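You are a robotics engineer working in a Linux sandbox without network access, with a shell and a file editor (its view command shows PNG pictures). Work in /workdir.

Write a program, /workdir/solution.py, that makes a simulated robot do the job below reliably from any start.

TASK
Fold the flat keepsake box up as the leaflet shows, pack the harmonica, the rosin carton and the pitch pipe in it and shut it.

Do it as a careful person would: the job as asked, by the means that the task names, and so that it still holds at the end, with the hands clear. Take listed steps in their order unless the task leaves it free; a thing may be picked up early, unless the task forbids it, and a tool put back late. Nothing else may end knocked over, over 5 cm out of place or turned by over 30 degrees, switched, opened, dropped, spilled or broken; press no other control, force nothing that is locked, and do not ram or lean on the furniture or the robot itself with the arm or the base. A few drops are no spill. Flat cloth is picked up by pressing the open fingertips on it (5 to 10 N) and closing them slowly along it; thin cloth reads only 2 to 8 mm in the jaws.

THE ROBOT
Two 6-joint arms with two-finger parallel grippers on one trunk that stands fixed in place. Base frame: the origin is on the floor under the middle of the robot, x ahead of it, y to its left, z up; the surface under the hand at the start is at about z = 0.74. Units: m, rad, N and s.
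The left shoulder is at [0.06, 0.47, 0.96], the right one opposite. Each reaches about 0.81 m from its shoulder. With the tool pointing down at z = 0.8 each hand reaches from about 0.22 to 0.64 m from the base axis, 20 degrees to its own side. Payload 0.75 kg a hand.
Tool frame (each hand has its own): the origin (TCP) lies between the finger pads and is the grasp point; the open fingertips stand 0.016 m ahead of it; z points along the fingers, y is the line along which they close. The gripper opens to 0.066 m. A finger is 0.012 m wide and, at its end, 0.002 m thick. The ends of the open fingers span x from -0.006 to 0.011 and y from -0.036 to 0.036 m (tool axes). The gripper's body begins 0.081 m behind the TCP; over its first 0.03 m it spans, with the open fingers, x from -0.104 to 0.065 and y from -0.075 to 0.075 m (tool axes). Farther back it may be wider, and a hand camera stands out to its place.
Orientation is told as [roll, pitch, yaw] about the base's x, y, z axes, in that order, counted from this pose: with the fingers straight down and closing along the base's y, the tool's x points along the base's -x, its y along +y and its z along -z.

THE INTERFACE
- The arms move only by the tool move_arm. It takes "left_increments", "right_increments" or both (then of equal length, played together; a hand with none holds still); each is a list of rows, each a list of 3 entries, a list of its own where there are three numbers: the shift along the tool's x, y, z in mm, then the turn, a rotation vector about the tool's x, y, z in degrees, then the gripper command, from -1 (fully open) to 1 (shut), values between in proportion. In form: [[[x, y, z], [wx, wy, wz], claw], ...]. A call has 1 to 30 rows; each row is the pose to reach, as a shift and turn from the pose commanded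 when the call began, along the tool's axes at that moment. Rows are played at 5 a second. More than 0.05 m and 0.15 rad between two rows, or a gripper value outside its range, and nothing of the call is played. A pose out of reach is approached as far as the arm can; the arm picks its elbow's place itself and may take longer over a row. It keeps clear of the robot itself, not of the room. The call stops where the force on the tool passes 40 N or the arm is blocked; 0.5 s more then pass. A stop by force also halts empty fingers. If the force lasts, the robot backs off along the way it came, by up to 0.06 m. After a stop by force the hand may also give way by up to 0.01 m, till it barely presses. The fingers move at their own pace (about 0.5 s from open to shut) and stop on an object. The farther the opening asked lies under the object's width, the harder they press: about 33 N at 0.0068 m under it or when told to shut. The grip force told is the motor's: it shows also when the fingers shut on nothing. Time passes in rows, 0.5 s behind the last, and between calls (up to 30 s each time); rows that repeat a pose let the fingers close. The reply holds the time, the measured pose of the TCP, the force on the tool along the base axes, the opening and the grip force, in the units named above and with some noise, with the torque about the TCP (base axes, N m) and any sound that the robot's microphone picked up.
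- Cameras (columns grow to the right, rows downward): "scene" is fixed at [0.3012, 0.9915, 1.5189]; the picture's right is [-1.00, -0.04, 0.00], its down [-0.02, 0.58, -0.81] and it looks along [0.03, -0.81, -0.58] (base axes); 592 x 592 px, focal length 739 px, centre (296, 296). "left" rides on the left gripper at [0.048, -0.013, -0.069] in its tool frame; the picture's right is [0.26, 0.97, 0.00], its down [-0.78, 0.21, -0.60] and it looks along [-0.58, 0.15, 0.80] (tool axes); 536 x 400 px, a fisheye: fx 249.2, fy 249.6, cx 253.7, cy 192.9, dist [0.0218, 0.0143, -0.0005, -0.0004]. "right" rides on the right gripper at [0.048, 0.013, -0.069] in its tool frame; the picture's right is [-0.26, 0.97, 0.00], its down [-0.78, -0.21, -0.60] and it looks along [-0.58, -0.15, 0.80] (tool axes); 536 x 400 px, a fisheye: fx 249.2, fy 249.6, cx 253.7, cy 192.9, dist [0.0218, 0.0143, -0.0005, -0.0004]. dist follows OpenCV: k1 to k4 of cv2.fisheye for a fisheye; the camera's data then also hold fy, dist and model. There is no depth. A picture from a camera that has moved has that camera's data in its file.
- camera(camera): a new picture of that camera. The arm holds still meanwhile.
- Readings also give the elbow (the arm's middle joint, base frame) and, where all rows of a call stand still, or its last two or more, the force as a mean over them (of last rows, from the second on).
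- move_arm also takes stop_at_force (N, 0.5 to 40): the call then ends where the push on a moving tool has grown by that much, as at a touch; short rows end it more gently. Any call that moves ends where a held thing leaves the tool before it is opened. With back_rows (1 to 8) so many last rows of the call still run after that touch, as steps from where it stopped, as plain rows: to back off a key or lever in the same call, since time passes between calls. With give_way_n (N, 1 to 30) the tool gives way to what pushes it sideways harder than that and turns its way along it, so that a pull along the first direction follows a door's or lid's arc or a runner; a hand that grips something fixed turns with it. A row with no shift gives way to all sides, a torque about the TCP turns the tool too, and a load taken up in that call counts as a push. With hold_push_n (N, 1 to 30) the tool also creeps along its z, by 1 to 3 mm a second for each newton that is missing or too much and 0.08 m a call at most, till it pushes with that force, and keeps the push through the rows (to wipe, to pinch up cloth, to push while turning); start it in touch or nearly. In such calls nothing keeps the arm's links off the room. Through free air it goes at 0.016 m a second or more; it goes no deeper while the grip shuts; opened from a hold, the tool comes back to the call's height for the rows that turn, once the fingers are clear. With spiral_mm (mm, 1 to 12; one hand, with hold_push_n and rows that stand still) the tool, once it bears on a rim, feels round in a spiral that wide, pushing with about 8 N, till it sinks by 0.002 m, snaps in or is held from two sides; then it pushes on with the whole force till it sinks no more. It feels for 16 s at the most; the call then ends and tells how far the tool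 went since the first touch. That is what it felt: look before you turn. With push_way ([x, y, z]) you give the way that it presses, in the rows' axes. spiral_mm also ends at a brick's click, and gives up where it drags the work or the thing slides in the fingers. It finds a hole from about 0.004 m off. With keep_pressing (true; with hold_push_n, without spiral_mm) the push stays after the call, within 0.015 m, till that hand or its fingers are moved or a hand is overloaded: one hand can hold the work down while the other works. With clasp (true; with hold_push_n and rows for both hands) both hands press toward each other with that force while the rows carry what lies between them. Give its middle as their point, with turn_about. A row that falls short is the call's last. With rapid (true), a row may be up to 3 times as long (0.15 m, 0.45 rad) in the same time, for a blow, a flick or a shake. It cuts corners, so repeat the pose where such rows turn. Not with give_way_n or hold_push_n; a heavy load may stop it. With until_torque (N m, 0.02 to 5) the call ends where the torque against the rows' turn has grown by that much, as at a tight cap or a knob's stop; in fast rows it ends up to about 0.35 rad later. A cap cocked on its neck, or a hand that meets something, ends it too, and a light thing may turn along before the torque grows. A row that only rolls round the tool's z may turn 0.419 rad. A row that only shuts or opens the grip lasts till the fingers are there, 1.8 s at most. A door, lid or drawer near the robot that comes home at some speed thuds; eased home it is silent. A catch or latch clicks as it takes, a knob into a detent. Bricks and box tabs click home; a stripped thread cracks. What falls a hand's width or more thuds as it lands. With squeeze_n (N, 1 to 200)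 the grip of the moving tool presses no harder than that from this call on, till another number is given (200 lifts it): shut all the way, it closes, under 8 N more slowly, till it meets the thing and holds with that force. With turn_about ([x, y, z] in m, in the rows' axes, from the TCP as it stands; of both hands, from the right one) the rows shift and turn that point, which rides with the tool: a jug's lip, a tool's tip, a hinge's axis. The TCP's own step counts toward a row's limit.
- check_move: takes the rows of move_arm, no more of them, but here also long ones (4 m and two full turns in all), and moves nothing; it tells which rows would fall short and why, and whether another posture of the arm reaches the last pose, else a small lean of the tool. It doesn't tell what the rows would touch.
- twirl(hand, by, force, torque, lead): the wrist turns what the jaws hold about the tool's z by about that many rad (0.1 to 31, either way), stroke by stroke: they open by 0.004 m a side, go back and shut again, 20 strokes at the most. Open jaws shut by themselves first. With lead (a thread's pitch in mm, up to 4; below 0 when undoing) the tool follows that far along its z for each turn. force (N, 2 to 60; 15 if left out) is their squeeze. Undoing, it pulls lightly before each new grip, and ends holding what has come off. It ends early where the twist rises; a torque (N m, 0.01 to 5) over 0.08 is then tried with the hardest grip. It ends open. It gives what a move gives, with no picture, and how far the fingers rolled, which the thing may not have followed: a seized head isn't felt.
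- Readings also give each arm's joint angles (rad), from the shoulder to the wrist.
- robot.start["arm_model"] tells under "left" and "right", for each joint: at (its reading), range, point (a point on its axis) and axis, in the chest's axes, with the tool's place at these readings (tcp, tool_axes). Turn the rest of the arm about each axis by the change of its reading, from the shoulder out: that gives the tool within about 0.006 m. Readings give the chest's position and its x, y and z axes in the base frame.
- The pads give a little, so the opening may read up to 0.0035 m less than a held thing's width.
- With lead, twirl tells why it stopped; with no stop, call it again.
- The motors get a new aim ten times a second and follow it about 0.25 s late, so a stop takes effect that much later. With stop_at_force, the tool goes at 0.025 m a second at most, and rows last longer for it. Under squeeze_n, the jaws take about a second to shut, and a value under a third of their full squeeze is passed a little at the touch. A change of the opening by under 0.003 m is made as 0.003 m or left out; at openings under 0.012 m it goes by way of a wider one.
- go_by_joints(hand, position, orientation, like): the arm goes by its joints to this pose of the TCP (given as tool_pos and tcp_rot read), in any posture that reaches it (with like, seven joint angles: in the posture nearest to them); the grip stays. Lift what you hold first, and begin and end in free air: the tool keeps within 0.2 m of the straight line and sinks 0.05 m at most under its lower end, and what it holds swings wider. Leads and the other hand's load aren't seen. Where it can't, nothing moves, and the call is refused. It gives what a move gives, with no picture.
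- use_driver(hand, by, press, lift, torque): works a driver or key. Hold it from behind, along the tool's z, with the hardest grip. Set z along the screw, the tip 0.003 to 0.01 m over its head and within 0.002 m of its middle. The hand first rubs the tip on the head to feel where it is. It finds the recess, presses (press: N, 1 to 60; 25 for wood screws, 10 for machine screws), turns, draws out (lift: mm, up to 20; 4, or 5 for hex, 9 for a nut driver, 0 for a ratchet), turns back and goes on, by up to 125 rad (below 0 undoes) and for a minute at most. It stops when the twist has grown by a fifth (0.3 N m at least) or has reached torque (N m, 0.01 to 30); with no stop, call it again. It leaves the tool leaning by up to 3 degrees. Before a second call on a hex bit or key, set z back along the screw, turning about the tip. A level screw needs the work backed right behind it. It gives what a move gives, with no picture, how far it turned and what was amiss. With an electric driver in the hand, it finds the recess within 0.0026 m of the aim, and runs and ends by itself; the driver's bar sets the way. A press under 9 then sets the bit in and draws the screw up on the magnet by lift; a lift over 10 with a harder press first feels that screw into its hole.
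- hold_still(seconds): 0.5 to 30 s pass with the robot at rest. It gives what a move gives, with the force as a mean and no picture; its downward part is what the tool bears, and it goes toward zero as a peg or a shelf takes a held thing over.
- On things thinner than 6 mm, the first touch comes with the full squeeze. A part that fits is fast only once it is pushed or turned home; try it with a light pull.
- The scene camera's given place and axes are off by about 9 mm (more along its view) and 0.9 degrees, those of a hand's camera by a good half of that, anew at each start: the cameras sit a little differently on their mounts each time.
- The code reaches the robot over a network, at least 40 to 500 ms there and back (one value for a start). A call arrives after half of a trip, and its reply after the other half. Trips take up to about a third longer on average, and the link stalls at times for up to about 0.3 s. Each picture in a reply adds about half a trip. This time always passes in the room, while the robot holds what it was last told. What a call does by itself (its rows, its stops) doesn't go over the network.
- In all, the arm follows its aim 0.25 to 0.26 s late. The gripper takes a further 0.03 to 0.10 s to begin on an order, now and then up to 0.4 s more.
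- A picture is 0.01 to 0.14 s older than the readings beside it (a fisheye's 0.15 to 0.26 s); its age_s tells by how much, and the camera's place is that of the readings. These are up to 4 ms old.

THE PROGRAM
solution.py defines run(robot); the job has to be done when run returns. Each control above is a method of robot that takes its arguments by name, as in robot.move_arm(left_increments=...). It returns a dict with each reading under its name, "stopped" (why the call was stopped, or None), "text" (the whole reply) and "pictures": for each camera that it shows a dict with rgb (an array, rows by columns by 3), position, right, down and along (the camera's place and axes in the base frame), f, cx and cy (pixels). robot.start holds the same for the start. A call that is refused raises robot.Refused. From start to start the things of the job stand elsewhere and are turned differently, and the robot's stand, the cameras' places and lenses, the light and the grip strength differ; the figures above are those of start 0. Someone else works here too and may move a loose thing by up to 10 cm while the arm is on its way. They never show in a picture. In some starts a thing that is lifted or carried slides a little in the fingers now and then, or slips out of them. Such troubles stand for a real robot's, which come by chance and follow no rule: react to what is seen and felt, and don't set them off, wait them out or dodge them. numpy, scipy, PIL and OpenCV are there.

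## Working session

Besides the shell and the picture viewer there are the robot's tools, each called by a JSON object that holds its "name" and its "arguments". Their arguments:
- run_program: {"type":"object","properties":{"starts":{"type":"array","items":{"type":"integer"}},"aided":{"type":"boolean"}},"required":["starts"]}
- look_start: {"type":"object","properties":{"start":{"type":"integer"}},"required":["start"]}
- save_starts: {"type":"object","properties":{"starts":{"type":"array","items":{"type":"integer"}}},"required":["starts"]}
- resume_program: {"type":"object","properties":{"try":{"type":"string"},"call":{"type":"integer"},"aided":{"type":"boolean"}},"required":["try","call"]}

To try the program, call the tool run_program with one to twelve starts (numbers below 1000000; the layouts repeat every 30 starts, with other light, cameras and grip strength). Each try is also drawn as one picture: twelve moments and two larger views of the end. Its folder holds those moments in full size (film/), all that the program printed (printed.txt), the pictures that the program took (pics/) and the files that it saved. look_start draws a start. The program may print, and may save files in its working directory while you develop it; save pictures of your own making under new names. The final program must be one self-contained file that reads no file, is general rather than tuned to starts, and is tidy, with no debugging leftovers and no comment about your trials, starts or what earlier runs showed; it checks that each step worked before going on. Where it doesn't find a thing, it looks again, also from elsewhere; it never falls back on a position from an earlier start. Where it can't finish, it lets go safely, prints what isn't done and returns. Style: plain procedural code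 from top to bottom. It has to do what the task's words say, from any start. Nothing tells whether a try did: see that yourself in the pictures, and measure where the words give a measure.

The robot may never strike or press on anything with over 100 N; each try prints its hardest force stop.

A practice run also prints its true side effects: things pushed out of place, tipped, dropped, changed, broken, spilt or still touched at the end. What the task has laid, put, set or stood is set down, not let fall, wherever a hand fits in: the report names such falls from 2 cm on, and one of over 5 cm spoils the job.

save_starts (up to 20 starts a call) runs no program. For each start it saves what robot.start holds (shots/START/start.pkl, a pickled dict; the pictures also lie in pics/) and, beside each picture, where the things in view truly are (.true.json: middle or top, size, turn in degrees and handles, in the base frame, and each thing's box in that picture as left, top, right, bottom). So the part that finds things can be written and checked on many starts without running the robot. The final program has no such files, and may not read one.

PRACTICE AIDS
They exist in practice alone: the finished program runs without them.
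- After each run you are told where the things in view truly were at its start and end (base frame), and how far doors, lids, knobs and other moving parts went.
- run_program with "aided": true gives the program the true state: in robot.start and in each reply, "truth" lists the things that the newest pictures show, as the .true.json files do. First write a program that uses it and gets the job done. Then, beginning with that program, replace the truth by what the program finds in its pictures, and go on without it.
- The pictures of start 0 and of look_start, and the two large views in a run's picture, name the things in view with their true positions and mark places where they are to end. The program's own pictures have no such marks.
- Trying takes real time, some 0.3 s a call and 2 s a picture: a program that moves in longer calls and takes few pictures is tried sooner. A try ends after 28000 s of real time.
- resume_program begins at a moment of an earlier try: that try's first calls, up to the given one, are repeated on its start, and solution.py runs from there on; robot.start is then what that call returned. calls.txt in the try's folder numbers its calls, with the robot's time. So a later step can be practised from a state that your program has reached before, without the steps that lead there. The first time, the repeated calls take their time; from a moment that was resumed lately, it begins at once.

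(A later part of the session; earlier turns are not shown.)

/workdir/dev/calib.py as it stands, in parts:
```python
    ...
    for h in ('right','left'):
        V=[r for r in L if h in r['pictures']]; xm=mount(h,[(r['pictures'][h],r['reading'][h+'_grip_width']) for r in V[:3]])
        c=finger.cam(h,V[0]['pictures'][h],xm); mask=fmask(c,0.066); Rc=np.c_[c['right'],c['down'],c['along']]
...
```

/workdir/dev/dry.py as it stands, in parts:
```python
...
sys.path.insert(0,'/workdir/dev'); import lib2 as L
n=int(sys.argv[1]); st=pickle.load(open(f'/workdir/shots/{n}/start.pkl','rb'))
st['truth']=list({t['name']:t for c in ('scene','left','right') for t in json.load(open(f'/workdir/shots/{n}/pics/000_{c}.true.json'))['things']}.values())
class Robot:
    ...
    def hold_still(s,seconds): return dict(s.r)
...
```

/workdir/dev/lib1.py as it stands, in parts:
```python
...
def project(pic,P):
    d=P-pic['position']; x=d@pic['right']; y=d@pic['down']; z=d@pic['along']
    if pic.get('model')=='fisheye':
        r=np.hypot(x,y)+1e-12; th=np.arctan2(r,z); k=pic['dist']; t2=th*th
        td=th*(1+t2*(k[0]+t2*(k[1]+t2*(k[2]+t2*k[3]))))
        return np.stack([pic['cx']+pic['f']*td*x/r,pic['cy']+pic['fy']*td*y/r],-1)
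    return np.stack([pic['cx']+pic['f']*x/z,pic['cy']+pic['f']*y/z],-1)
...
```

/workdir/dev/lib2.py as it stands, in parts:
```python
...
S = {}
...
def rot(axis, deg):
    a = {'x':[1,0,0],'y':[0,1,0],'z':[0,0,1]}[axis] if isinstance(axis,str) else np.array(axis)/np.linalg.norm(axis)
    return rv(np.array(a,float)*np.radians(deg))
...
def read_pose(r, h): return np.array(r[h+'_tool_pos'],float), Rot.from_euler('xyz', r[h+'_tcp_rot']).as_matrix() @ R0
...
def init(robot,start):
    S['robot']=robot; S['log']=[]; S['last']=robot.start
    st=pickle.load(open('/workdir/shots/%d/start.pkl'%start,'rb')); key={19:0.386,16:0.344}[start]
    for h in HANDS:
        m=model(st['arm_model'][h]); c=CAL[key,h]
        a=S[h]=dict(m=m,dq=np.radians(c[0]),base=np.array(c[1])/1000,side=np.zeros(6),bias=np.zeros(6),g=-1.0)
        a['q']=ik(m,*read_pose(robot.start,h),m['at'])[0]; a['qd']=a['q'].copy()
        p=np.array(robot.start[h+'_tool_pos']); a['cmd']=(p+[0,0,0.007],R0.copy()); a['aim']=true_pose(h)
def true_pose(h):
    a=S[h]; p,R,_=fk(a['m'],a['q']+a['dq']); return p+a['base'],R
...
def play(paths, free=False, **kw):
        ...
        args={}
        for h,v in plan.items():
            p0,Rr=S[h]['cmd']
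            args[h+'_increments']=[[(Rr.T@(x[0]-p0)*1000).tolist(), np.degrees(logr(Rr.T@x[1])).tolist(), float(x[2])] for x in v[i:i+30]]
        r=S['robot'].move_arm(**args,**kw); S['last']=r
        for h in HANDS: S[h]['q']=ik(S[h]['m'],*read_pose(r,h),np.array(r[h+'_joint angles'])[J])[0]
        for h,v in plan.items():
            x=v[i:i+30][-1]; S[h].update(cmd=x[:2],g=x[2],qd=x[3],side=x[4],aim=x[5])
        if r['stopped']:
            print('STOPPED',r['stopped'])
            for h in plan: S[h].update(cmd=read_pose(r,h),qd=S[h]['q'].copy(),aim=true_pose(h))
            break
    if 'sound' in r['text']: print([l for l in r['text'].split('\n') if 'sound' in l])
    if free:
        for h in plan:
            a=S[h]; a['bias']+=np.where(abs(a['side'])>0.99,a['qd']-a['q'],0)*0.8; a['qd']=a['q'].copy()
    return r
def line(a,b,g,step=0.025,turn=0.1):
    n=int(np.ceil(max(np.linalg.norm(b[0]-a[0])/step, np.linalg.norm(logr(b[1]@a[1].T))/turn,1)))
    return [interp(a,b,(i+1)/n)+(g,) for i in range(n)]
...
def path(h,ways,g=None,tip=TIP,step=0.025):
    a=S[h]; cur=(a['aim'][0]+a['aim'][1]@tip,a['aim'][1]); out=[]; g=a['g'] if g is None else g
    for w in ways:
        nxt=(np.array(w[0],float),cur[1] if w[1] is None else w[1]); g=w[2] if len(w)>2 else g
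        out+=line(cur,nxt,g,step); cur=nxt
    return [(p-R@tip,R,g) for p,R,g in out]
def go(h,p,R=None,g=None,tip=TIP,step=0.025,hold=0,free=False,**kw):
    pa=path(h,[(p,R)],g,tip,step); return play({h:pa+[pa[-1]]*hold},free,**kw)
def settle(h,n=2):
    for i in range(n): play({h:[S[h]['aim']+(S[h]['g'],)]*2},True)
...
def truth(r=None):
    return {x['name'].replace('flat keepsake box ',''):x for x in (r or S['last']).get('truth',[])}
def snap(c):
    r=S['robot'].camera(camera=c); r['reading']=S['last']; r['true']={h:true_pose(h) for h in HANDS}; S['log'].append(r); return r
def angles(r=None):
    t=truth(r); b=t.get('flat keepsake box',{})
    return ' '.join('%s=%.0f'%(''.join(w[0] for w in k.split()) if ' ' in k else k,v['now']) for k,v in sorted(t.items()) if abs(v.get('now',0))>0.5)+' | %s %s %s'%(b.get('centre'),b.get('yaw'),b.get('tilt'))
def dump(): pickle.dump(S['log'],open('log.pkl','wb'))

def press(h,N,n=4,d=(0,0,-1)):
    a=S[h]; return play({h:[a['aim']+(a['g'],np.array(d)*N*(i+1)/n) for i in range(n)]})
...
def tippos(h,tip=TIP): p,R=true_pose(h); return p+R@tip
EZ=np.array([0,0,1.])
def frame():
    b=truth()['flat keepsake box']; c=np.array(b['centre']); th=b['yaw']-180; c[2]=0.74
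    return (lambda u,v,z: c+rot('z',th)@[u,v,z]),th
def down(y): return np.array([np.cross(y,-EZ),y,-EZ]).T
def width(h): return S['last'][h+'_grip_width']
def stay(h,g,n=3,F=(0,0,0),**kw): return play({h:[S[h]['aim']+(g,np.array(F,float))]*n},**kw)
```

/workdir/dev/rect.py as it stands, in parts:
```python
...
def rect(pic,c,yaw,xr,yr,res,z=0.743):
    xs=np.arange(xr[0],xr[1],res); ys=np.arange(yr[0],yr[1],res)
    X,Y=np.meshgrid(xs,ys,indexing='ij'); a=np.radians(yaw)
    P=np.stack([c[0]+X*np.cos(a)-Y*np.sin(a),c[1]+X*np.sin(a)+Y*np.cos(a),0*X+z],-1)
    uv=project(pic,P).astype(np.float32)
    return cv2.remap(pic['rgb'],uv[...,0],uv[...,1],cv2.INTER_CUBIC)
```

{"name": "run_program", "arguments": {"starts": [19], "aided": true}}

```text
start 19: the program ran to its end; ended at 246 s after 127 calls; force stops 0; side effects: none; picture: runs/016_start19/film.png
truly, at the start (base frame, m): flat keepsake box middle [0.386, -0.026, 0.741], turned 179.0 degrees; harmonica middle [0.341, 0.387, 0.749], turned -59.0 degrees; flat keepsake box inside top [0.386, -0.027, 0.743], turned 179.0 degrees; rosin carton middle [0.276, 0.246, 0.749], turned -162.0 degrees; pitch pipe middle [0.443, 0.278, 0.748], turned 76.0 degrees; flat keepsake box right side middle [0.269, -0.023, 0.741], turned to 0.0 degrees (shut 90.0, open 0.0); flat keepsake box right front ear middle [0.272, 0.1, 0.741], turned to -0.0 degrees (shut 90.0, open 0.0); flat keepsake box front wall middle [0.389, 0.097, 0.741], turned to -0.0 degrees (shut 90.0, open 0.0); flat keepsake box wall top middle [0.39, 0.125, 0.741], turned to -0.0 degrees (shut 90.0, open 0.0); flat keepsake box inner wall middle [0.39, 0.154, 0.741], turned to 0.0 degrees (shut 90.0, open 0.0); flat keepsake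 box right back ear middle [0.266, -0.144, 0.741], turned to 0.0 degrees (shut 90.0, open 0.0); flat keepsake box back wall middle [0.383, -0.148, 0.741], turned to -0.0 degrees (shut 90.0, open 0.0); flat keepsake box left side middle [0.503, -0.029, 0.741], turned to 0.0 degrees (shut 90.0, open 0.0); flat keepsake box left front ear middle [0.506, 0.094, 0.741], turned to -0.0 degrees (shut 90.0, open 0.0); flat keepsake box left back ear middle [0.5, -0.15, 0.741], turned to 0.0 degrees (shut 90.0, open 0.0); flat keepsake box right lid wing middle [0.272, -0.265, 0.741], turned to 0.0 degrees (shut 90.0, open 0.0)
truly, at the end (base frame, m): flat keepsake box middle [0.402, -0.012, 0.742], turned 177.0 degrees; harmonica middle [0.341, 0.387, 0.749], turned -59.0 degrees; flat keepsake box inside top [0.402, -0.014, 0.743], turned 177.0 degrees; rosin carton middle [0.276, 0.246, 0.749], turned -162.0 degrees; pitch pipe middle [0.443, 0.278, 0.748], turned 76.0 degrees; flat keepsake box right side middle [0.285, -0.006, 0.742], turned to -0.1 degrees (shut 90.0, open 0.0); flat keepsake box right back ear middle [0.279, -0.128, 0.742], turned to 0.6 degrees (shut 90.0, open 0.0); flat keepsake box right front ear middle [0.291, 0.116, 0.742], turned to 0.2 degrees (shut 90.0, open 0.0); flat keepsake box back wall middle [0.396, -0.134, 0.742], turned to 0.0 degrees (shut 90.0, open 0.0); flat keepsake box front wall middle [0.408, 0.11, 0.742], turned to 0.0 degrees (shut 90.0, open 0.0); flat keepsake box wall top middle [0.41, 0.139, 0.742], turned to -0.0 degrees (shut 90.0, open 0.0); flat keepsake box right lid wing middle [0.283, -0.249, 0.742], turned to 0.0 degrees (shut 90.0, open 0.0); flat keepsake box inner wall middle [0.411, 0.167, 0.742], turned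 to 0.0 degrees (shut 90.0, open 0.0); flat keepsake box left side middle [0.519, -0.018, 0.742], turned to 0.0 degrees (shut 90.0, open 0.0); flat keepsake box lid middle [0.39, -0.251, 0.742], turned to -0.0 degrees (shut 90.0, open 0.0); flat keepsake box left back ear middle [0.513, -0.14, 0.742], turned to 0.0 degrees (shut 90.0, open 0.0)
truly, parts that move: flat keepsake box right side turns from 90 (shut) to 0 (open) degrees: 0 at the start, -0.2 to 10.7 on the way, -0.1 at the end; flat keepsake box right front ear turns from 90 (shut) to 0 (open) degrees: -0 at the start, -0 to 0.3 on the way, 0.2 at the end; flat keepsake box front wall turns from 90 (shut) to 0 (open) degrees: -0 at the start, -0 to -0 on the way, 0 at the end; flat keepsake box wall top turns from 90 (shut) to 0 (open) degrees: -0 at the start, -0 to -0 on the way, -0 at the end; flat keepsake box inner wall turns from 90 (shut) to 0 (open) degrees: 0 at the start, 0 to 0 on the way, 0 at the end; flat keepsake box right back ear turns from 90 (shut) to 0 (open) degrees: 0 at the start, 0 to 0.6 on the way, 0.6 at the end; flat keepsake box back wall turns from 90 (shut) to 0 (open) degrees: -0 at the start, -0 to -0 on the way, 0 at the end; flat keepsake box left side turns from 90 (shut) to 0 (open) degrees: 0 at the start, 0 to 0.1 on the way, 0 at the end
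(-3, 22, 10, 2) a0 0.0 z -1.3 -1.1 t -2.4 -2.6 w 59.2 f 8.6 -> w 58.8 f 9.4 a 10.7 [-6.3, -7.7, 19.9] [0.383, -0.025, 0.741]
(-5, 22, 10, 2) a0 -0.2 z -1.3 -1.1 t -4.0 -3.8 w 39.6 f 9.3 -> w 15.2 f 0.1 a -0.0 [-3.2, -4.0, 17.3] [0.381, -0.025, 0.741]
(-3, 22, 20, 2) a0 0.0 z -1.2 -1.0 t -2.4 -2.4 w 58.2 f 19.2 -> w 49.0 f 15.9 a 8.7 [-3.3, -4.0, 19.3] [0.38, -0.025, 0.741]
(-5, 22, 20, 2) a0 -0.1 z -1.3 -1.3 t -4.5 -4.0 w 37.2 f 17.2 -> w 0.0 f 0.3 a -0.0 [-3.1, -4.7, 17.0] [0.379, -0.025, 0.741]
(-5, 22, 33, 2) a0 -0.0 z -1.3 1.3 t -4.9 -4.9 w 0.0 f 24.6 -> w 0.0 f 25.0 a -0.0 [-4.4, -7.5, 3.8] [0.403, -0.028, 0.742]
(-4, 28, 12, 2) a0 -0.0 z -1.5 -1.1 t -3.0 -2.9 w 52.4 f 10.2 -> w 52.0 f 9.6 a 9.4 [-11.0, -13.8, 27.5] [0.399, -0.027, 0.741]
(-4, 16, 8, 2) a0 -0.2 z -1.1 -1.3 t -3.5 -3.1 w 47.8 f 8.6 -> w 47.2 f 6.8 a 8.8 [-7.9, -12.3, 15.2] [0.399, -0.025, 0.741]
(-4, 22, 6, 2) a0 0.2 z -1.1 -1.4 t -3.1 -2.8 w 55.0 f 3.6 -> w 52.8 f 7.3 a 8.1 [-9.0, -12.9, 21.7] [0.399, -0.024, 0.741]
(-4, 22, 14, 1) a0 -0.0 z -1.3 -1.1 t -3.0 -3.0 w 48.8 f 12.1 -> w 48.6 f 11.7 a 9.8 [-9.7, -11.9, 20.4] [0.396, -0.022, 0.741]
(-4, 22, 14, 5) a0 -0.2 z -1.3 -1.5 t -3.2 -2.8 w 48.8 f 13.0 -> w 48.6 f 11.6 a 8.5 [-10.9, -15.2, 25.2] [0.394, -0.02, 0.741]
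(-7, 22, 14, 2) a0 0.1 z -1.3 -1.2 t -5.8 -5.3 w 26.0 f 11.9 -> w 0.0 f 1.6 a -0.0 [-4.8, -5.4, 15.3] [0.397, -0.016, 0.741]
(-1.5, 22, 14, 2) a0 0.0 z -0.4 -0.0 t -1.6 -1.7 w 60.6 f 12.7 -> w 60.2 f 13.0 a 8.8 [-5.1, -10.1, 19.3] [0.397, -0.016, 0.741]
(-4, 12, 14, 2) a0 -0.0 z -1.3 -1.4 t -3.7 -3.3 w 45.6 f 11.8 -> w 43.4 f 12.5 a 8.5 [-8.6, -10.0, 12.3] [0.398, -0.015, 0.741]
(-4, 16, 20, 2) a0 -0.0 z -1.3 -1.4 t -3.1 -3.1 w 47.8 f 18.5 -> w 46.0 f 18.4 a 8.8 [-9.6, -14.0, 18.8] [0.399, -0.013, 0.741]
```

```bash
cd /workdir; cat > dev/e11.py <<'EOF'
def run(robot):
    init(robot,19); h='right'; s=1
    B,th=frame(); n=rot('z',th)@[-1,0,0]; ln=0
    RR=lambda t: rot(np.cross(n,EZ),t)@down(s*n)@rot('y',ln)
    go(h,B(-0.117,-0.03,0.06),RR(-3),g=-1,free=True)
    T=[(-1,20,12,0),(-0.5,20,12,0),(0,20,12,0),(-1.5,14,12,0),(-2,20,12,15),(-2,20,12,-15),(-2,20,12,-30),(-2,20,12,30)]
    for k,(t0,N,sq,ln) in enumerate(T):
        B,th=frame(); n=rot('z',th)@[-1,0,0]; rate=2
        tx=0.0037 if ln==0 else (0.0085 if RR(0)[2,0]<0 else -0.0012)
        out=np.array([tx,s*0.033,0.016])
        go(h,B(-0.146,-0.03,0.012),RR(t0),tip=out,free=True); settle(h,1)
        go(h,B(-0.146,-0.03,0.0),tip=out,step=0.004); press(h,N); F=-EZ*N; a0=truth()['right side']['now']
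        z0=tippos(h,out)[2]-0.74; R=true_pose(h)[1]; tt0=np.degrees(np.arcsin(R[2,1]))
        r=stay(h,1,5,F,squeeze_n=sq); w0=width(h); f0=r[h+'_finger_force']; R=true_pose(h)[1]; tt1=np.degrees(np.arcsin(R[2,1])); z1=tippos(h,np.array([tx,w0/2,0.016]))[2]-0.74
        tp=np.array([tx,-s*w0/2,0.016]); P=S[h]['aim'][0]+S[h]['aim'][1]@tp; P[2]=0.743
        r=play({h:[(P-RR(tt)@tp,RR(tt),1,F) for tt in np.arange(t0+rate,7.1,rate)]})
        print((t0,N,sq,ln),'a0 %.1f z %.1f %.1f t %.1f %.1f w %.1f f %.1f ->'%(a0,z0*1000,z1*1000,tt0,tt1,w0*1000,f0),'w %.1f f %.1f a %.1f'%(width(h)*1000,r[h+'_finger_force'],truth()['right side']['now']),r[h+'_ft_force'],truth()['flat keepsake box']['centre'])
        stay(h,1,1); go(h,tippos(h)+[0,0,0.003],g=-1,hold=2); go(h,tippos(h)+[0,0,0.02])
    ln=0
    for k,T in enumerate((50,50,20,35,48,56)):
        B,th=frame(); n=rot('z',th)@[-1,0,0]
        mid=[-0.113,-0.113,-0.110,-0.10,-0.095,-0.0915][k]
        go(h,B(mid,-0.06,0.015),RR(-2),free=True); settle(h,1)
        go(h,B(mid,-0.06,0.0015),step=0.004); N=20 if k==0 else 14; press(h,N); F=-EZ*N
        r=stay(h,1,5,F,squeeze_n=12); print('w',width(h),angles(r)); snap(h)
        tp=np.array([0.0037,-s*width(h)/2,0.016]); P=S[h]['aim'][0]+S[h]['aim'][1]@tp; P[2]=0.743
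        try: r=play({h:[(P-RR(tt)@tp,RR(tt),1,F) for tt in np.linspace(0,T,18)]})
        except Exception as e: print(e)
        print(T,'w',width(h),r[h+'_ft_force'],angles(r)); snap(h)
        stay(h,1,1); go(h,tippos(h)+[0,0,0.003],g=-1,hold=2)
        go(h,tippos(h)+S[h]['aim'][1]@[0,0,-0.06]); go(h,B(-0.117,-0.06,0.07),RR(-2)); print('rest',angles(snap(h)))
    for i in range(2): print(angles(robot.hold_still(seconds=20)))
    dump()
EOF
cat dev/lib2.py dev/e11.py > solution.py; python3 dev/dry.py 19 | tail -5
```

```text
dry ok 132 moves
```

{"name": "run_program", "arguments": {"starts": [19], "aided": true}}

```text
start 19: the program crashed; ended at 153 s after 83 calls; force stops 0; side effects: none; picture: runs/017_start19/film.png
truly, at the start (base frame, m): flat keepsake box middle [0.386, -0.026, 0.741], turned 179.0 degrees; harmonica middle [0.341, 0.387, 0.749], turned -59.0 degrees; flat keepsake box inside top [0.386, -0.027, 0.743], turned 179.0 degrees; rosin carton middle [0.276, 0.246, 0.749], turned -162.0 degrees; pitch pipe middle [0.443, 0.278, 0.748], turned 76.0 degrees; flat keepsake box right side middle [0.269, -0.023, 0.741], turned to 0.0 degrees (shut 90.0, open 0.0); flat keepsake box right front ear middle [0.272, 0.1, 0.741], turned to -0.0 degrees (shut 90.0, open 0.0); flat keepsake box front wall middle [0.389, 0.097, 0.741], turned to -0.0 degrees (shut 90.0, open 0.0); flat keepsake box wall top middle [0.39, 0.125, 0.741], turned to -0.0 degrees (shut 90.0, open 0.0); flat keepsake box inner wall middle [0.39, 0.154, 0.741], turned to 0.0 degrees (shut 90.0, open 0.0); flat keepsake box right back ear middle [0.266, -0.144, 0.741], turned to 0.0 degrees (shut 90.0, open 0.0); flat keepsake box back wall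 middle [0.383, -0.148, 0.741], turned to -0.0 degrees (shut 90.0, open 0.0); flat keepsake box left side middle [0.503, -0.029, 0.741], turned to 0.0 degrees (shut 90.0, open 0.0); flat keepsake box left front ear middle [0.506, 0.094, 0.741], turned to -0.0 degrees (shut 90.0, open 0.0); flat keepsake box left back ear middle [0.5, -0.15, 0.741], turned to 0.0 degrees (shut 90.0, open 0.0); flat keepsake box right lid wing middle [0.272, -0.265, 0.741], turned to 0.0 degrees (shut 90.0, open 0.0)
truly, at the end (base frame, m): flat keepsake box middle [0.367, -0.03, 0.742], turned 180.0 degrees; harmonica middle [0.341, 0.387, 0.749], turned -59.0 degrees; flat keepsake box inside top [0.367, -0.032, 0.743], turned 180.0 degrees; rosin carton middle [0.276, 0.246, 0.749], turned -162.0 degrees; pitch pipe middle [0.443, 0.278, 0.748], turned 76.0 degrees; flat keepsake box right side middle [0.25, -0.03, 0.742], turned to 0.0 degrees (shut 90.0, open 0.0); flat keepsake box right front ear middle [0.251, 0.093, 0.742], turned to 0.0 degrees (shut 90.0, open 0.0); flat keepsake box front wall middle [0.368, 0.092, 0.742], turned to 0.0 degrees (shut 90.0, open 0.0); flat keepsake box right back ear middle [0.25, -0.152, 0.742], turned to 0.0 degrees (shut 90.0, open 0.0); flat keepsake box wall top middle [0.368, 0.121, 0.742], turned to -0.0 degrees (shut 90.0, open 0.0); flat keepsake box back wall middle [0.367, -0.153, 0.742], turned to 0.0 degrees (shut 90.0, open 0.0); flat keepsake box inner wall middle [0.368, 0.149, 0.742], turned to -0.0 degrees (shut 90.0, open 0.0); flat keepsake box left side middle [0.485, -0.031, 0.742], turned to 0.0 degrees (shut 90.0, open 0.0); flat keepsake box left front ear middle [0.485, 0.092, 0.742], turned to 0.0 degrees (shut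 90.0, open 0.0); flat keepsake box right lid wing middle [0.259, -0.273, 0.742], turned to 0.0 degrees (shut 90.0, open 0.0); flat keepsake box left back ear middle [0.484, -0.153, 0.742], turned to 0.0 degrees (shut 90.0, open 0.0)
truly, parts that move: flat keepsake box right side turns from 90 (shut) to 0 (open) degrees: 0 at the start, 0 to 0.2 on the way, 0 at the end; flat keepsake box right front ear turns from 90 (shut) to 0 (open) degrees: -0 at the start, -0 to -0 on the way, 0 at the end; flat keepsake box front wall turns from 90 (shut) to 0 (open) degrees: -0 at the start, -0 to -0 on the way, 0 at the end; flat keepsake box wall top turns from 90 (shut) to 0 (open) degrees: -0 at the start, -0 to -0 on the way, -0 at the end; flat keepsake box inner wall turns from 90 (shut) to 0 (open) degrees: 0 at the start, 0 to 0 on the way, -0 at the end; flat keepsake box right back ear turns from 90 (shut) to 0 (open) degrees: 0 at the start, 0 to 0 on the way, 0 at the end; flat keepsake box back wall turns from 90 (shut) to 0 (open) degrees: -0 at the start, -0 to -0 on the way, 0 at the end; flat keepsake box left side turns from 90 (shut) to 0 (open) degrees: 0 at the start, 0 to 0 on the way, 0 at the end
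(-1, 20, 12, 0) a0 0.0 z 0.4 0.5 t -1.0 -1.0 w 62.0 f 9.7 -> w 44.8 f 1.0 a 0.1 [1.6, 1.4, 11.7] [0.382, -0.027, 0.741]
(-0.5, 20, 12, 0) a0 0.1 z 0.6 0.7 t -0.7 -0.8 w 61.6 f 9.7 -> w 45.6 f 1.3 a 0.0 [2.1, 1.7, 12.2] [0.376, -0.028, 0.741]
(0, 20, 12, 0) a0 0.0 z 1.0 1.1 t -0.3 -0.3 w 61.8 f 9.6 -> w 44.2 f 1.7 a 0.0 [2.1, -2.0, 16.4] [0.371, -0.029, 0.741]
(-1.5, 14, 12, 0) a0 0.0 z 7.4 7.2 t -1.9 -1.9 w 0.0 f 0.2 -> w 0.0 f 0.0 a 0.0 [-6.2, -10.4, 2.6] [0.367, -0.03, 0.742]
(-2, 20, 12, 15) a0 0.0 z 7.7 7.7 t -1.8 -1.9 w 0.0 f 25.3 -> w 0.0 f 24.9 a 0.0 [-6.4, -12.9, 2.5] [0.367, -0.03, 0.742]
(-2, 20, 12, -15) a0 0.0 z 6.5 6.6 t -2.0 -2.1 w 0.0 f 0.1 -> w 0.0 f 0.1 a 0.0 [-5.4, -8.3, 2.9] [0.367, -0.03, 0.742]
(-2, 20, 12, -30) a0 0.0 z 24.3 24.3 t -3.1 -2.9 w 0.0 f 0.1 -> w 0.0 f 0.1 a 0.0 [-5.3, -7.9, 3.4] [0.367, -0.03, 0.742]
(-2, 20, 12, 30) a0 0.0 z 4.6 3.4 t -1.8 -1.9 w 0.0 f 0.0 -> w 0.0 f 0.1 a 0.0 [-7.0, -17.8, 3.9] [0.367, -0.03, 0.742]
w 0.0  | [0.367, -0.03, 0.742] 180.0 0
50 w 0.0 [-9.7, -11.9, 4.6]  | [0.367, -0.03, 0.742] 180.0 0
Traceback (most recent call last):
  File "solution.py", line 147, in run
    go(h,tippos(h)+S[h]['aim'][1]@[0,0,-0.06]); go(h,B(-0.117,-0.06,0.07),RR(-2)); print('rest',angles(snap(h)))
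    ~~^^^^^^^^^^^^^^^^^^^^^^^^^^^^^^^^^^^^^^^^
  File "solution.py", line 90, in go
    pa=path(h,[(p,R)],g,tip,step); return play({h:pa+[pa[-1]]*hold},free,**kw)
                                          ~~~~^^^^^^^^^^^^^^^^^^^^^^^^^^^^^^^^
  File "solution.py", line 55, in play
    if not ok: raise Exception('unreachable %s %s %s'%(h,p*1000,qn))
               ^^^^^^^^^^^^^^^^^^^^^^^^^^^^^^^^^^^^^^^^^^^^^^^^^^^^^
Exception: unreachable right [292.2 -12.7 842.5] [ 0.9  1.2  0.4  0.6  2.  -0.5]
```

```bash
cd /workdir; python3 - <<'EOF'
s=open('dev/lib2.py').read()
s=s.replace("""        if r['stopped']:
""","""        if 'out of reach' in r['text']: raise Exception([l for l in r['text'].split('\\n') if 'out of reach' in l])
        if r['stopped']:
""")
open('dev/lib2.py','w').write(s)
EOF
cat > dev/prim.py <<'EOF'
def claw(w): return float(np.clip(1-w/0.033,-1,1))
def tipat(s,w): return np.array([0.0037,s*w/2,0.016])
def ang(name): return truth().get(name,{}).get('now',np.nan)
def pump(h,P,n,s,W,tilts,name):
    RR=lambda t: rot(np.cross(n,EZ),t)@down(s*n)
    row=lambda Q,t,w,N,g=None: (Q-RR(t)@tipat(-s,w),RR(t),claw(w) if g is None else g,-EZ*N)
    w=min(0.066,W+0.0145); out=tipat(s,w); E=P+n*(W+0.004); E[2]=0.74; t=-5.5
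    go(h,E+[0,0,0.05],RR(t),g=claw(w),tip=out,free=True); go(h,E+[0,0,0.012],tip=out,free=True); settle(h,1)
    go(h,E,tip=out,step=0.004); press(h,20); z0=tippos(h,out)[2]; t=-2.7
    for i in range(6):
        play({h:[(E-RR(t)@out,RR(t),claw(w),-EZ*20)]*2}); e=(tippos(h,out)[2]-z0)*1000
        print('seat t %.1f true %.1f e %.2f'%(t,s*np.degrees(np.arcsin(true_pose(h)[1][2,1])),e))
        if 0.15<e<0.75: break
        t+=0.6 if e<=0.15 else (0.45-e)/1.15
    stay(h,1,4,-EZ*20,squeeze_n=12); w=width(h)
    Q=S[h]['aim'][0]+S[h]['aim'][1]@tipat(-s,w); Q[2]=0.743; print('w',w)
    r=play({h:[row(Q,tt,w,20-tt/8,1) for tt in np.r_[np.arange(t+2,8,2),np.arange(10,50.1,4)]]}); print('stroke',width(h),ang(name),r[h+'_ft_force']); t=50
    Q=tippos(h,tipat(-s,width(h))); Q[2]=0.743
    while tilts:
        w=width(h); wo=min(0.066,W+0.014)
        r=play({h:[row(Q,t,x,10) for x in np.linspace(w+0.004,wo,2+int((wo-w)/0.008))]+[row(Q,t,wo,10)]+[row(Q,tt,wo,10) for tt in np.linspace(t,0,10)]}); print('rest',ang(name),angles(r)); snap(h)
        w=wo
        while w>0:
            ws=[max(w-0.004*i,0) for i in (1,2)]; w=ws[-1]
            play({h:[row(Q,0,x,10) for x in ws]})
            if width(h)>w+0.003: break
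        w=width(h); print('closed',w,ang(name)); t=50 if w>0.008 else tilts.pop(0)
        r=play({h:[row(Q,tt,w,10,1) for tt in np.linspace(0,t,13)]}); print('stroke',t,width(h),ang(name),r[h+'_ft_force'])
        S['n']=S.get('n',0)+1
        if S['n']>9: break
    w=width(h); wo=0.06
    r=play({h:[row(Q,t,x,6) for x in np.linspace(w+0.004,wo,8)]+[row(Q+n*-0.01*(1-tt/t),tt,wo,0) for tt in np.linspace(t,0,10)]}); go(h,tippos(h)+[0,0,0.08]); print('end',angles(snap(h)))
EOF
cat > dev/e12.py <<'EOF'
def run(robot):
    init(robot,19); h='right'; s=1
    B,th=frame(); n=rot('z',th)@[-1,0,0]
    pump(h,B(-0.0915,-0.07,0),n,1,0.0515,[15,30,42,52],'right side')
    for i in range(2): print(angles(robot.hold_still(seconds=20)))
    dump()
EOF
cat dev/lib2.py dev/prim.py dev/e12.py > solution.py; python3 dev/dry.py 19 | tail -5
```

```text
dry ok 59 moves
```

{"name": "run_program", "arguments": {"starts": [19], "aided": true}}

```text
start 19: the program ran to its end; ended at 170 s after 75 calls; force stops 0; side effects: none; picture: runs/018_start19/film.png
truly, at the start (base frame, m): flat keepsake box middle [0.386, -0.026, 0.741], turned 179.0 degrees; harmonica middle [0.341, 0.387, 0.749], turned -59.0 degrees; flat keepsake box inside top [0.386, -0.027, 0.743], turned 179.0 degrees; rosin carton middle [0.276, 0.246, 0.749], turned -162.0 degrees; pitch pipe middle [0.443, 0.278, 0.748], turned 76.0 degrees; flat keepsake box right side middle [0.269, -0.023, 0.741], turned to 0.0 degrees (shut 90.0, open 0.0); flat keepsake box right front ear middle [0.272, 0.1, 0.741], turned to -0.0 degrees (shut 90.0, open 0.0); flat keepsake box front wall middle [0.389, 0.097, 0.741], turned to -0.0 degrees (shut 90.0, open 0.0); flat keepsake box wall top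 middle [0.39, 0.125, 0.741], turned to -0.0 degrees (shut 90.0, open 0.0); flat keepsake box inner wall middle [0.39, 0.154, 0.741], turned to 0.0 degrees (shut 90.0, open 0.0); flat keepsake box right back ear middle [0.266, -0.144, 0.741], turned to 0.0 degrees (shut 90.0, open 0.0); flat keepsake box back wall middle [0.383, -0.148, 0.741], turned to -0.0 degrees (shut 90.0, open 0.0); flat keepsake box left side middle [0.503, -0.029, 0.741], turned to 0.0 degrees (shut 90.0, open 0.0); flat keepsake box left front ear middle [0.506, 0.094, 0.741], turned to -0.0 degrees (shut 90.0, open 0.0); flat keepsake box left back ear middle [0.5, -0.15, 0.741], turned to 0.0 degrees (shut 90.0, open 0.0); flat keepsake box right lid wing middle [0.272, -0.265, 0.741], turned to 0.0 degrees (shut 90.0, open 0.0)
truly, at the end (base frame, m): flat keepsake box middle [0.39, -0.023, 0.742], turned 177.0 degrees; harmonica middle [0.341, 0.387, 0.749], turned -59.0 degrees; flat keepsake box inside top [0.39, -0.025, 0.743], turned 177.0 degrees; rosin carton middle [0.276, 0.246, 0.749], turned -162.0 degrees; pitch pipe middle [0.443, 0.278, 0.748], turned 76.0 degrees; flat keepsake box right back ear middle [0.282, -0.14, 0.765], turned to 1.3 degrees (shut 90.0, open 0.0); flat keepsake box right side middle [0.287, -0.018, 0.765], turned to 63.8 degrees (shut 90.0, open 0.0); flat keepsake box back wall middle [0.384, -0.146, 0.742], turned to -0.6 degrees (shut 90.0, open 0.0); flat keepsake box right lid wing middle [0.271, -0.261, 0.742], turned to 1.1 degrees (shut 90.0, open 0.0); flat keepsake box right front ear middle [0.293, 0.104, 0.764], turned to 0.0 degrees (shut 90.0, open 0.0); flat keepsake box lid middle [0.378, -0.262, 0.742], turned to 0.5 degrees (shut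 90.0, open 0.0); flat keepsake box front wall middle [0.396, 0.099, 0.742], turned to 0.3 degrees (shut 90.0, open 0.0); flat keepsake box left back ear middle [0.501, -0.151, 0.742], turned to 0.3 degrees (shut 90.0, open 0.0); flat keepsake box left side middle [0.507, -0.029, 0.742], turned to 0.2 degrees (shut 90.0, open 0.0); flat keepsake box wall top middle [0.397, 0.128, 0.742], turned to -0.0 degrees (shut 90.0, open 0.0); flat keepsake box left lid wing middle [0.485, -0.271, 0.742], turned to 0.3 degrees (shut 90.0, open 0.0)
truly, parts that move: flat keepsake box right side turns from 90 (shut) to 0 (open) degrees: 0 at the start, 0 to 116.2 on the way, 63.8 at the end; flat keepsake box right front ear turns from 90 (shut) to 0 (open) degrees: -0 at the start, -0 to -0 on the way, 0 at the end; flat keepsake box front wall turns from 90 (shut) to 0 (open) degrees: -0 at the start, -0 to 0.3 on the way, 0.3 at the end; flat keepsake box wall top turns from 90 (shut) to 0 (open) degrees: -0 at the start, -0 to -0 on the way, -0 at the end; flat keepsake box inner wall turns from 90 (shut) to 0 (open) degrees: 0 at the start, 0 to 0 on the way, -0 at the end; flat keepsake box right back ear turns from 90 (shut) to 0 (open) degrees: 0 at the start, 0 to 1.5 on the way, 1.3 at the end; flat keepsake box back wall turns from 90 (shut) to 0 (open) degrees: -0 at the start, -0.6 to 0.2 on the way, -0.6 at the end; flat keepsake box left side turns from 90 (shut) to 0 (open) degrees: 0 at the start, 0 to 0.4 on the way, 0.2 at the end
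seat t -2.7 true -2.4 e -0.16
seat t -2.1 true -1.8 e 0.52
w 0.0592
stroke 0.0274 9.9 [-5.2, -3.7, 3.1]
rest 9.9 rs=10 | [0.383, -0.029, 0.741] 179.0 0
closed 0.0466 10.7
stroke 50 0.0444 59.2 [-10.6, -9.8, 18.9]
rest 25.1 rs=25 | [0.387, -0.027, 0.742] 179.0 0
closed 0.0422 26.2
stroke 50 0.0406 75.3 [-10.0, -6.8, 16.0]
rest 35.6 rs=36 | [0.386, -0.027, 0.741] 179.0 0
STOPPED stopped in row 2 (right hand): the held thing left the tool; the commanded pose is now the measured one
closed 0.0032 83.8
stroke 15 0.0028 97.5 [-6.4, -7.9, 4.6]
rest 50.8 rs=51 | [0.386, -0.027, 0.741] 179.0 0
closed 0.0022 88.4
stroke 30 0.0042 109.9 [-8.1, -8.3, 8.3]
rest 57.8 rs=58 | [0.386, -0.026, 0.741] 179.0 0
closed 0.0022 89.1
stroke 42 0.0116 112.5 [-8.8, -7.8, 15.0]
rest 60.8 rs=61 | [0.383, -0.025, 0.741] 179.0 0
closed 0.0022 89.0
stroke 52 0.0162 116.2 [-7.6, -7.0, 20.3]
end bw=-1 rbe=1 rlw=1 rs=64 | [0.39, -0.023, 0.742] 177.0 0
bw=-1 rbe=1 rlw=1 rs=64 | [0.39, -0.023, 0.742] 177.0 0
bw=-1 rbe=1 rlw=1 rs=64 | [0.39, -0.023, 0.742] 177.0 0
```

```bash
cd /workdir; cat dev/rect.py; python3 - <<'EOF'
import json,numpy as np
names=set()
for n in range(30):
    T={t['name']:t for c in ('scene','left','right') for t in json.load(open(f'shots/{n}/pics/000_{c}.true.json'))['things']}
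    names|=set(T)
    b=T['flat keepsake box']; l=T.get('box leaflet')
    c=np.array(l['centre']); a=np.radians(l['yaw']); ex=np.array([np.cos(a),np.sin(a)]); ey=np.array([-ex[1],ex[0]])
    P=np.array([c[:2]+ex*i*0.21+ey*j*0.0965 for i in (-1,1) for j in (-1,1)]); P=P[np.argsort(P[:,0])[:2]]
    print(n,np.round(b['centre'][:2],3),(b['yaw']%360)-180,'leaf',np.round(P,2).tolist(),l['yaw'],[np.round(T[k]['centre'][:2],2).tolist() for k in ('harmonica','rosin carton','pitch pipe') if k in T])
print([n for n in names if 'keepsake' not in n])
EOF
```

```text
import numpy as np, cv2
def project(pic,P):
    d=P-pic['position']; x=d@pic['right']; y=d@pic['down']; z=d@pic['along']
    if pic.get('model')=='fisheye':
        r=np.hypot(x,y)+1e-12; th=np.arctan2(r,z); k=pic['dist']; t2=th*th
        td=th*(1+t2*(k[0]+t2*(k[1]+t2*(k[2]+t2*k[3]))))
        return np.stack([pic['cx']+pic['f']*td*x/r,pic['cy']+pic['fy']*td*y/r],-1)
    return np.stack([pic['cx']+pic['f']*x/z,pic['cy']+pic['f']*y/z],-1)
def rect(pic,c,yaw,xr,yr,res,z=0.743):
    xs=np.arange(xr[0],xr[1],res); ys=np.arange(yr[0],yr[1],res)
    X,Y=np.meshgrid(xs,ys,indexing='ij'); a=np.radians(yaw)
    P=np.stack([c[0]+X*np.cos(a)-Y*np.sin(a),c[1]+X*np.sin(a)+Y*np.cos(a),0*X+z],-1)
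    uv=project(pic,P).astype(np.float32)
    return cv2.remap(pic['rgb'],uv[...,0],uv[...,1],cv2.INTER_CUBIC)Traceback (most recent call last):
  File "<stdin>", line 7, in <module>
TypeError: 'NoneType' object is not subscriptable
```

```bash
cd /workdir; cat > /tmp/a.py <<'EOF'
import json,numpy as np,pickle,cv2,sys
sys.path.insert(0,'dev'); from rect import *
names=set(); ims=[]
for n in range(30):
    T={t['name']:t for c in ('scene','left','right') for t in json.load(open(f'shots/{n}/pics/000_{c}.true.json'))['things']}
    names|=set(T)
    b=T['flat keepsake box']; l=T.get('box leaflet'); P=None
    if l:
        c=np.array(l['centre']); a=np.radians(l['yaw']); ex=np.array([np.cos(a),np.sin(a)]); ey=np.array([-ex[1],ex[0]])
        P=np.array([c[:2]+ex*i*0.21+ey*j*0.0965 for i in (-1,1) for j in (-1,1)]); P=P[np.argsort(P[:,0])[:2]]; P=np.round(P[np.argsort(P[:,1])],2).tolist()
    print(n,np.round(b['centre'][:2],3),(b['yaw']%360)-180,'leaf',P,[np.round(T[k]['centre'][:2],2).tolist() for k in ('harmonica','rosin carton','pitch pipe') if k in T])
    if n in (0,3,5,9,12,16,19,24):
        st=pickle.load(open(f'shots/{n}/start.pkl','rb')); p=dict(st['pictures']['scene'])
        for k in ('position','right','down','along'): p[k]=np.array(p[k])
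        im=rect(p,(0,0),0,(0,0.95),(-1.0,0.7),0.003,0.74)[::-1,::-1].copy()
        for y in np.arange(-0.8,0.7,0.2): cv2.line(im,(int((0.7-y)/0.003),0),(int((0.7-y)/0.003),400),(0,255,0) if abs(y)>0.01 else (255,0,0),1)
        for x in (0.2,0.4,0.6,0.8): cv2.line(im,(0,int((0.95-x)/0.003)),(900,int((0.95-x)/0.003)),(0,255,0),1)
        cv2.putText(im,str(n),(5,20),0,0.7,(0,255,255),2); ims.append(im)
print([n for n in names if 'keepsake' not in n])
cv2.imwrite('v/a.png',np.vstack([np.hstack(ims[i:i+2]) for i in range(0,8,2)])[...,::-1])
EOF
python3 /tmp/a.py
```

```text
0 [ 0.373 -0.141] -21.0 leaf None [[0.4, 0.23], [0.52, 0.13], [0.27, 0.13]]
1 [ 0.367 -0.103] 15.0 leaf [[0.54, -0.21], [0.59, 0.21]] [[0.49, 0.16], [0.27, 0.17], [0.28, 0.32]]
2 [ 0.353 -0.144] 13.0 leaf None [[0.41, 0.21], [0.31, 0.1], [0.3, 0.21]]
3 [ 0.394 -0.153] 6.0 leaf None [[0.55, 0.13], [0.33, 0.15], [0.41, 0.17]]
4 [ 0.433 -0.081] -10.0 leaf None [[0.36, 0.22], [0.36, 0.15], [0.26, 0.14]]
5 [ 0.328 -0.158] 5.0 leaf [[0.58, -0.38], [0.58, 0.04]] [[0.48, 0.18], [0.36, 0.29], [0.28, 0.12]]
6 [ 0.453 -0.252] -11.0 leaf None [[0.56, 0.12], [0.31, 0.12], [0.54, 0.01]]
7 [ 0.469 -0.229] -2.0 leaf None [[0.63, 0.1], [0.55, 0.08], [0.66, 0.23]]
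8 [ 0.348 -0.067] -14.0 leaf None [[0.54, 0.27], [0.54, 0.15], [0.42, 0.23]]
9 [ 0.266 -0.166] 4.0 leaf [[0.52, -0.33], [0.51, 0.09]] [[0.49, 0.27], [0.45, 0.15], [0.3, 0.22]]
10 [0.458 0.008] -4.0 leaf None [[0.44, 0.32], [0.36, 0.37], [0.28, 0.21]]
11 [ 0.413 -0.086] 10.0 leaf None [[0.64, 0.08], [0.41, 0.16], [0.51, 0.3]]
12 [ 0.31  -0.047] 34.0 leaf None [[0.48, 0.15], [0.39, 0.32], [0.27, 0.31]]
13 [ 0.386 -0.161] 4.0 leaf None [[0.4, 0.21], [0.48, 0.12], [0.29, 0.21]]
14 [ 0.288 -0.046] 8.0 leaf None [[0.4, 0.23], [0.27, 0.34], [0.54, 0.23]]
15 [ 0.424 -0.114] -20.0 leaf None [[0.59, 0.12], [0.3, 0.11], [0.48, 0.15]]
16 [ 0.344 -0.028] 16.0 leaf None [[0.58, 0.28], [0.47, 0.33], [0.32, 0.27]]
17 [ 0.303 -0.132] -15.0 leaf None [[0.4, 0.16], [0.28, 0.13], [0.28, 0.24]]
18 [ 0.431 -0.128] 21.0 leaf None [[0.54, 0.37], [0.41, 0.14], [0.45, 0.22]]
19 [ 0.386 -0.026] -1.0 leaf None [[0.34, 0.39], [0.28, 0.25], [0.44, 0.28]]
20 [ 0.345 -0.132] 2.0 leaf [[0.57, -0.25], [0.52, 0.16]] [[0.34, 0.29], [0.3, 0.18], [0.42, 0.2]]
21 [ 0.378 -0.195] -13.0 leaf None [[0.52, 0.07], [0.4, 0.08], [0.3, 0.17]]
22 [ 0.427 -0.186] -32.0 leaf None [[0.62, 0.11], [0.33, 0.09], [0.34, 0.27]]
23 [ 0.43  -0.183] 9.0 leaf None [[0.45, 0.12], [0.44, 0.19], [0.32, 0.18]]
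24 [ 0.404 -0.26 ] -31.0 leaf None [[0.51, 0.02], [0.31, -0.01], [0.42, 0.15]]
25 [ 0.369 -0.075] 15.0 leaf None [[0.4, 0.37], [0.58, 0.24], [0.27, 0.3]]
26 [ 0.302 -0.053] -10.0 leaf [[0.57, -0.17], [0.54, 0.25]] [[0.46, 0.22], [0.31, 0.39], [0.37, 0.26]]
27 [ 0.442 -0.22 ] 2.0 leaf None [[0.3, 0.06], [0.52, 0.12], [0.34, 0.17]]
28 [ 0.415 -0.15 ] -12.0 leaf None [[0.43, 0.29], [0.43, 0.16], [0.29, 0.16]]
29 [ 0.396 -0.224] -31.0 leaf None [[0.53, 0.19], [0.29, 0.11], [0.4, 0.12]]
['rosin carton', 'box leaflet', 'folded recital t-shirt', 'pitch pipe', 'harmonica']
```

View /workdir/v/a.png

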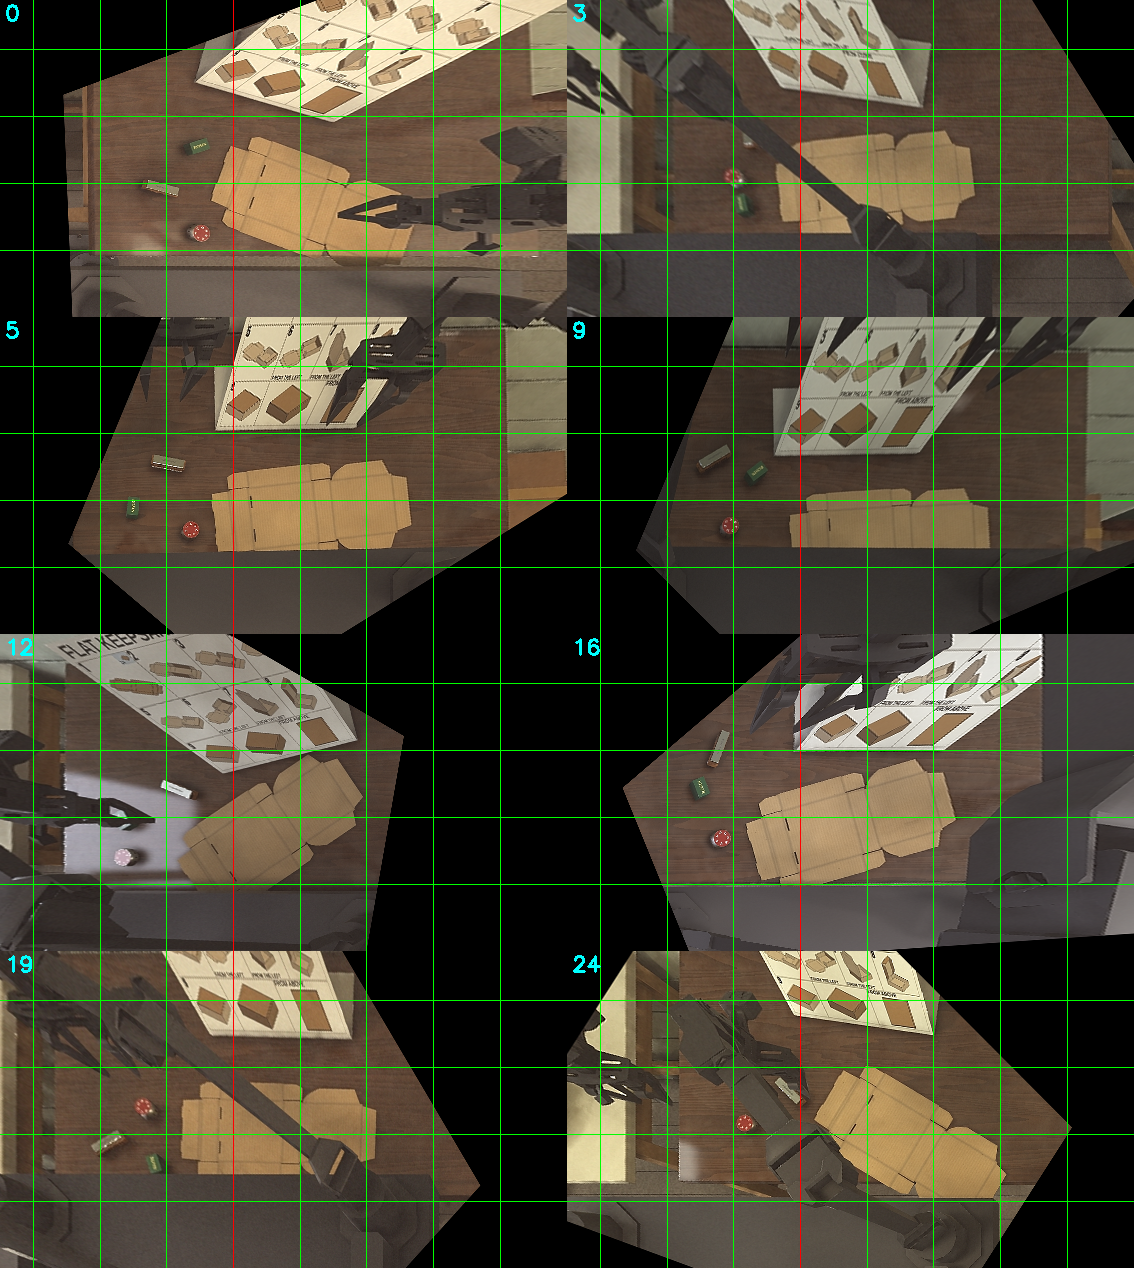

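```bash
cd /workdir; cat > /tmp/a.py <<'EOF'
import json,numpy as np,pickle,cv2,sys
sys.path.insert(0,'dev'); from rect import *; import lib2 as L
ims=[]
for n,h in ((0,'left'),(3,'left'),(19,'left'),(24,'left'),(12,'left'),(16,'right')):
    st=pickle.load(open(f'shots/{n}/start.pkl','rb')); p=dict(st['pictures']['scene'])
    for k in ('position','right','down','along'): p[k]=np.array(p[k])
    t,R=L.read_pose(st,h); c=project(p,t+R@[0,0,-0.1]); d=(t-p['position'])@p['along']; r=0.16*p['f']/d; k=260/r
    M=np.array([[k,0,260-k*c[0]],[0,k,260-k*c[1]]]); im=cv2.warpAffine(p['rgb'],M,(520,520),flags=cv2.INTER_CUBIC); im=(255*(im/255)**0.6).astype(np.uint8)
    print(n,np.round(R.T@(p['position']-t),2))
    f=lambda q: tuple((M@np.r_[project(p,t+R@np.array(q)),1]).astype(int).tolist())
    for z in (-0.081,):
        q=[(-0.104,-0.075,z),(0.065,-0.075,z),(0.065,0.075,z),(-0.104,0.075,z)]
        for i in range(4): cv2.line(im,f(q[i]),f(q[i-1]),(0,255,0),1)
    cv2.line(im,f((0,0,0.016)),f((0,0,-0.2)),(255,0,0),1); cv2.line(im,f((0,0,0)),f((0.05,0,0)),(0,0,255),1)
    ims.append(im)
cv2.imwrite('v/a.png',np.vstack([np.hstack(ims[i:i+3]) for i in range(0,6,3)])[...,::-1])
EOF
python3 /tmp/a.py
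```

```text
0 [ 0.   0.8 -0.5]
3 [ 1.2 -1.6 -1. ]
19 [ 1.  -1.5 -0.8]
24 [ 0.5 -1.  -0.8]
12 [ 0.2 -1.1 -0.4]
16 [ 0.2  0.8 -0.3]
```

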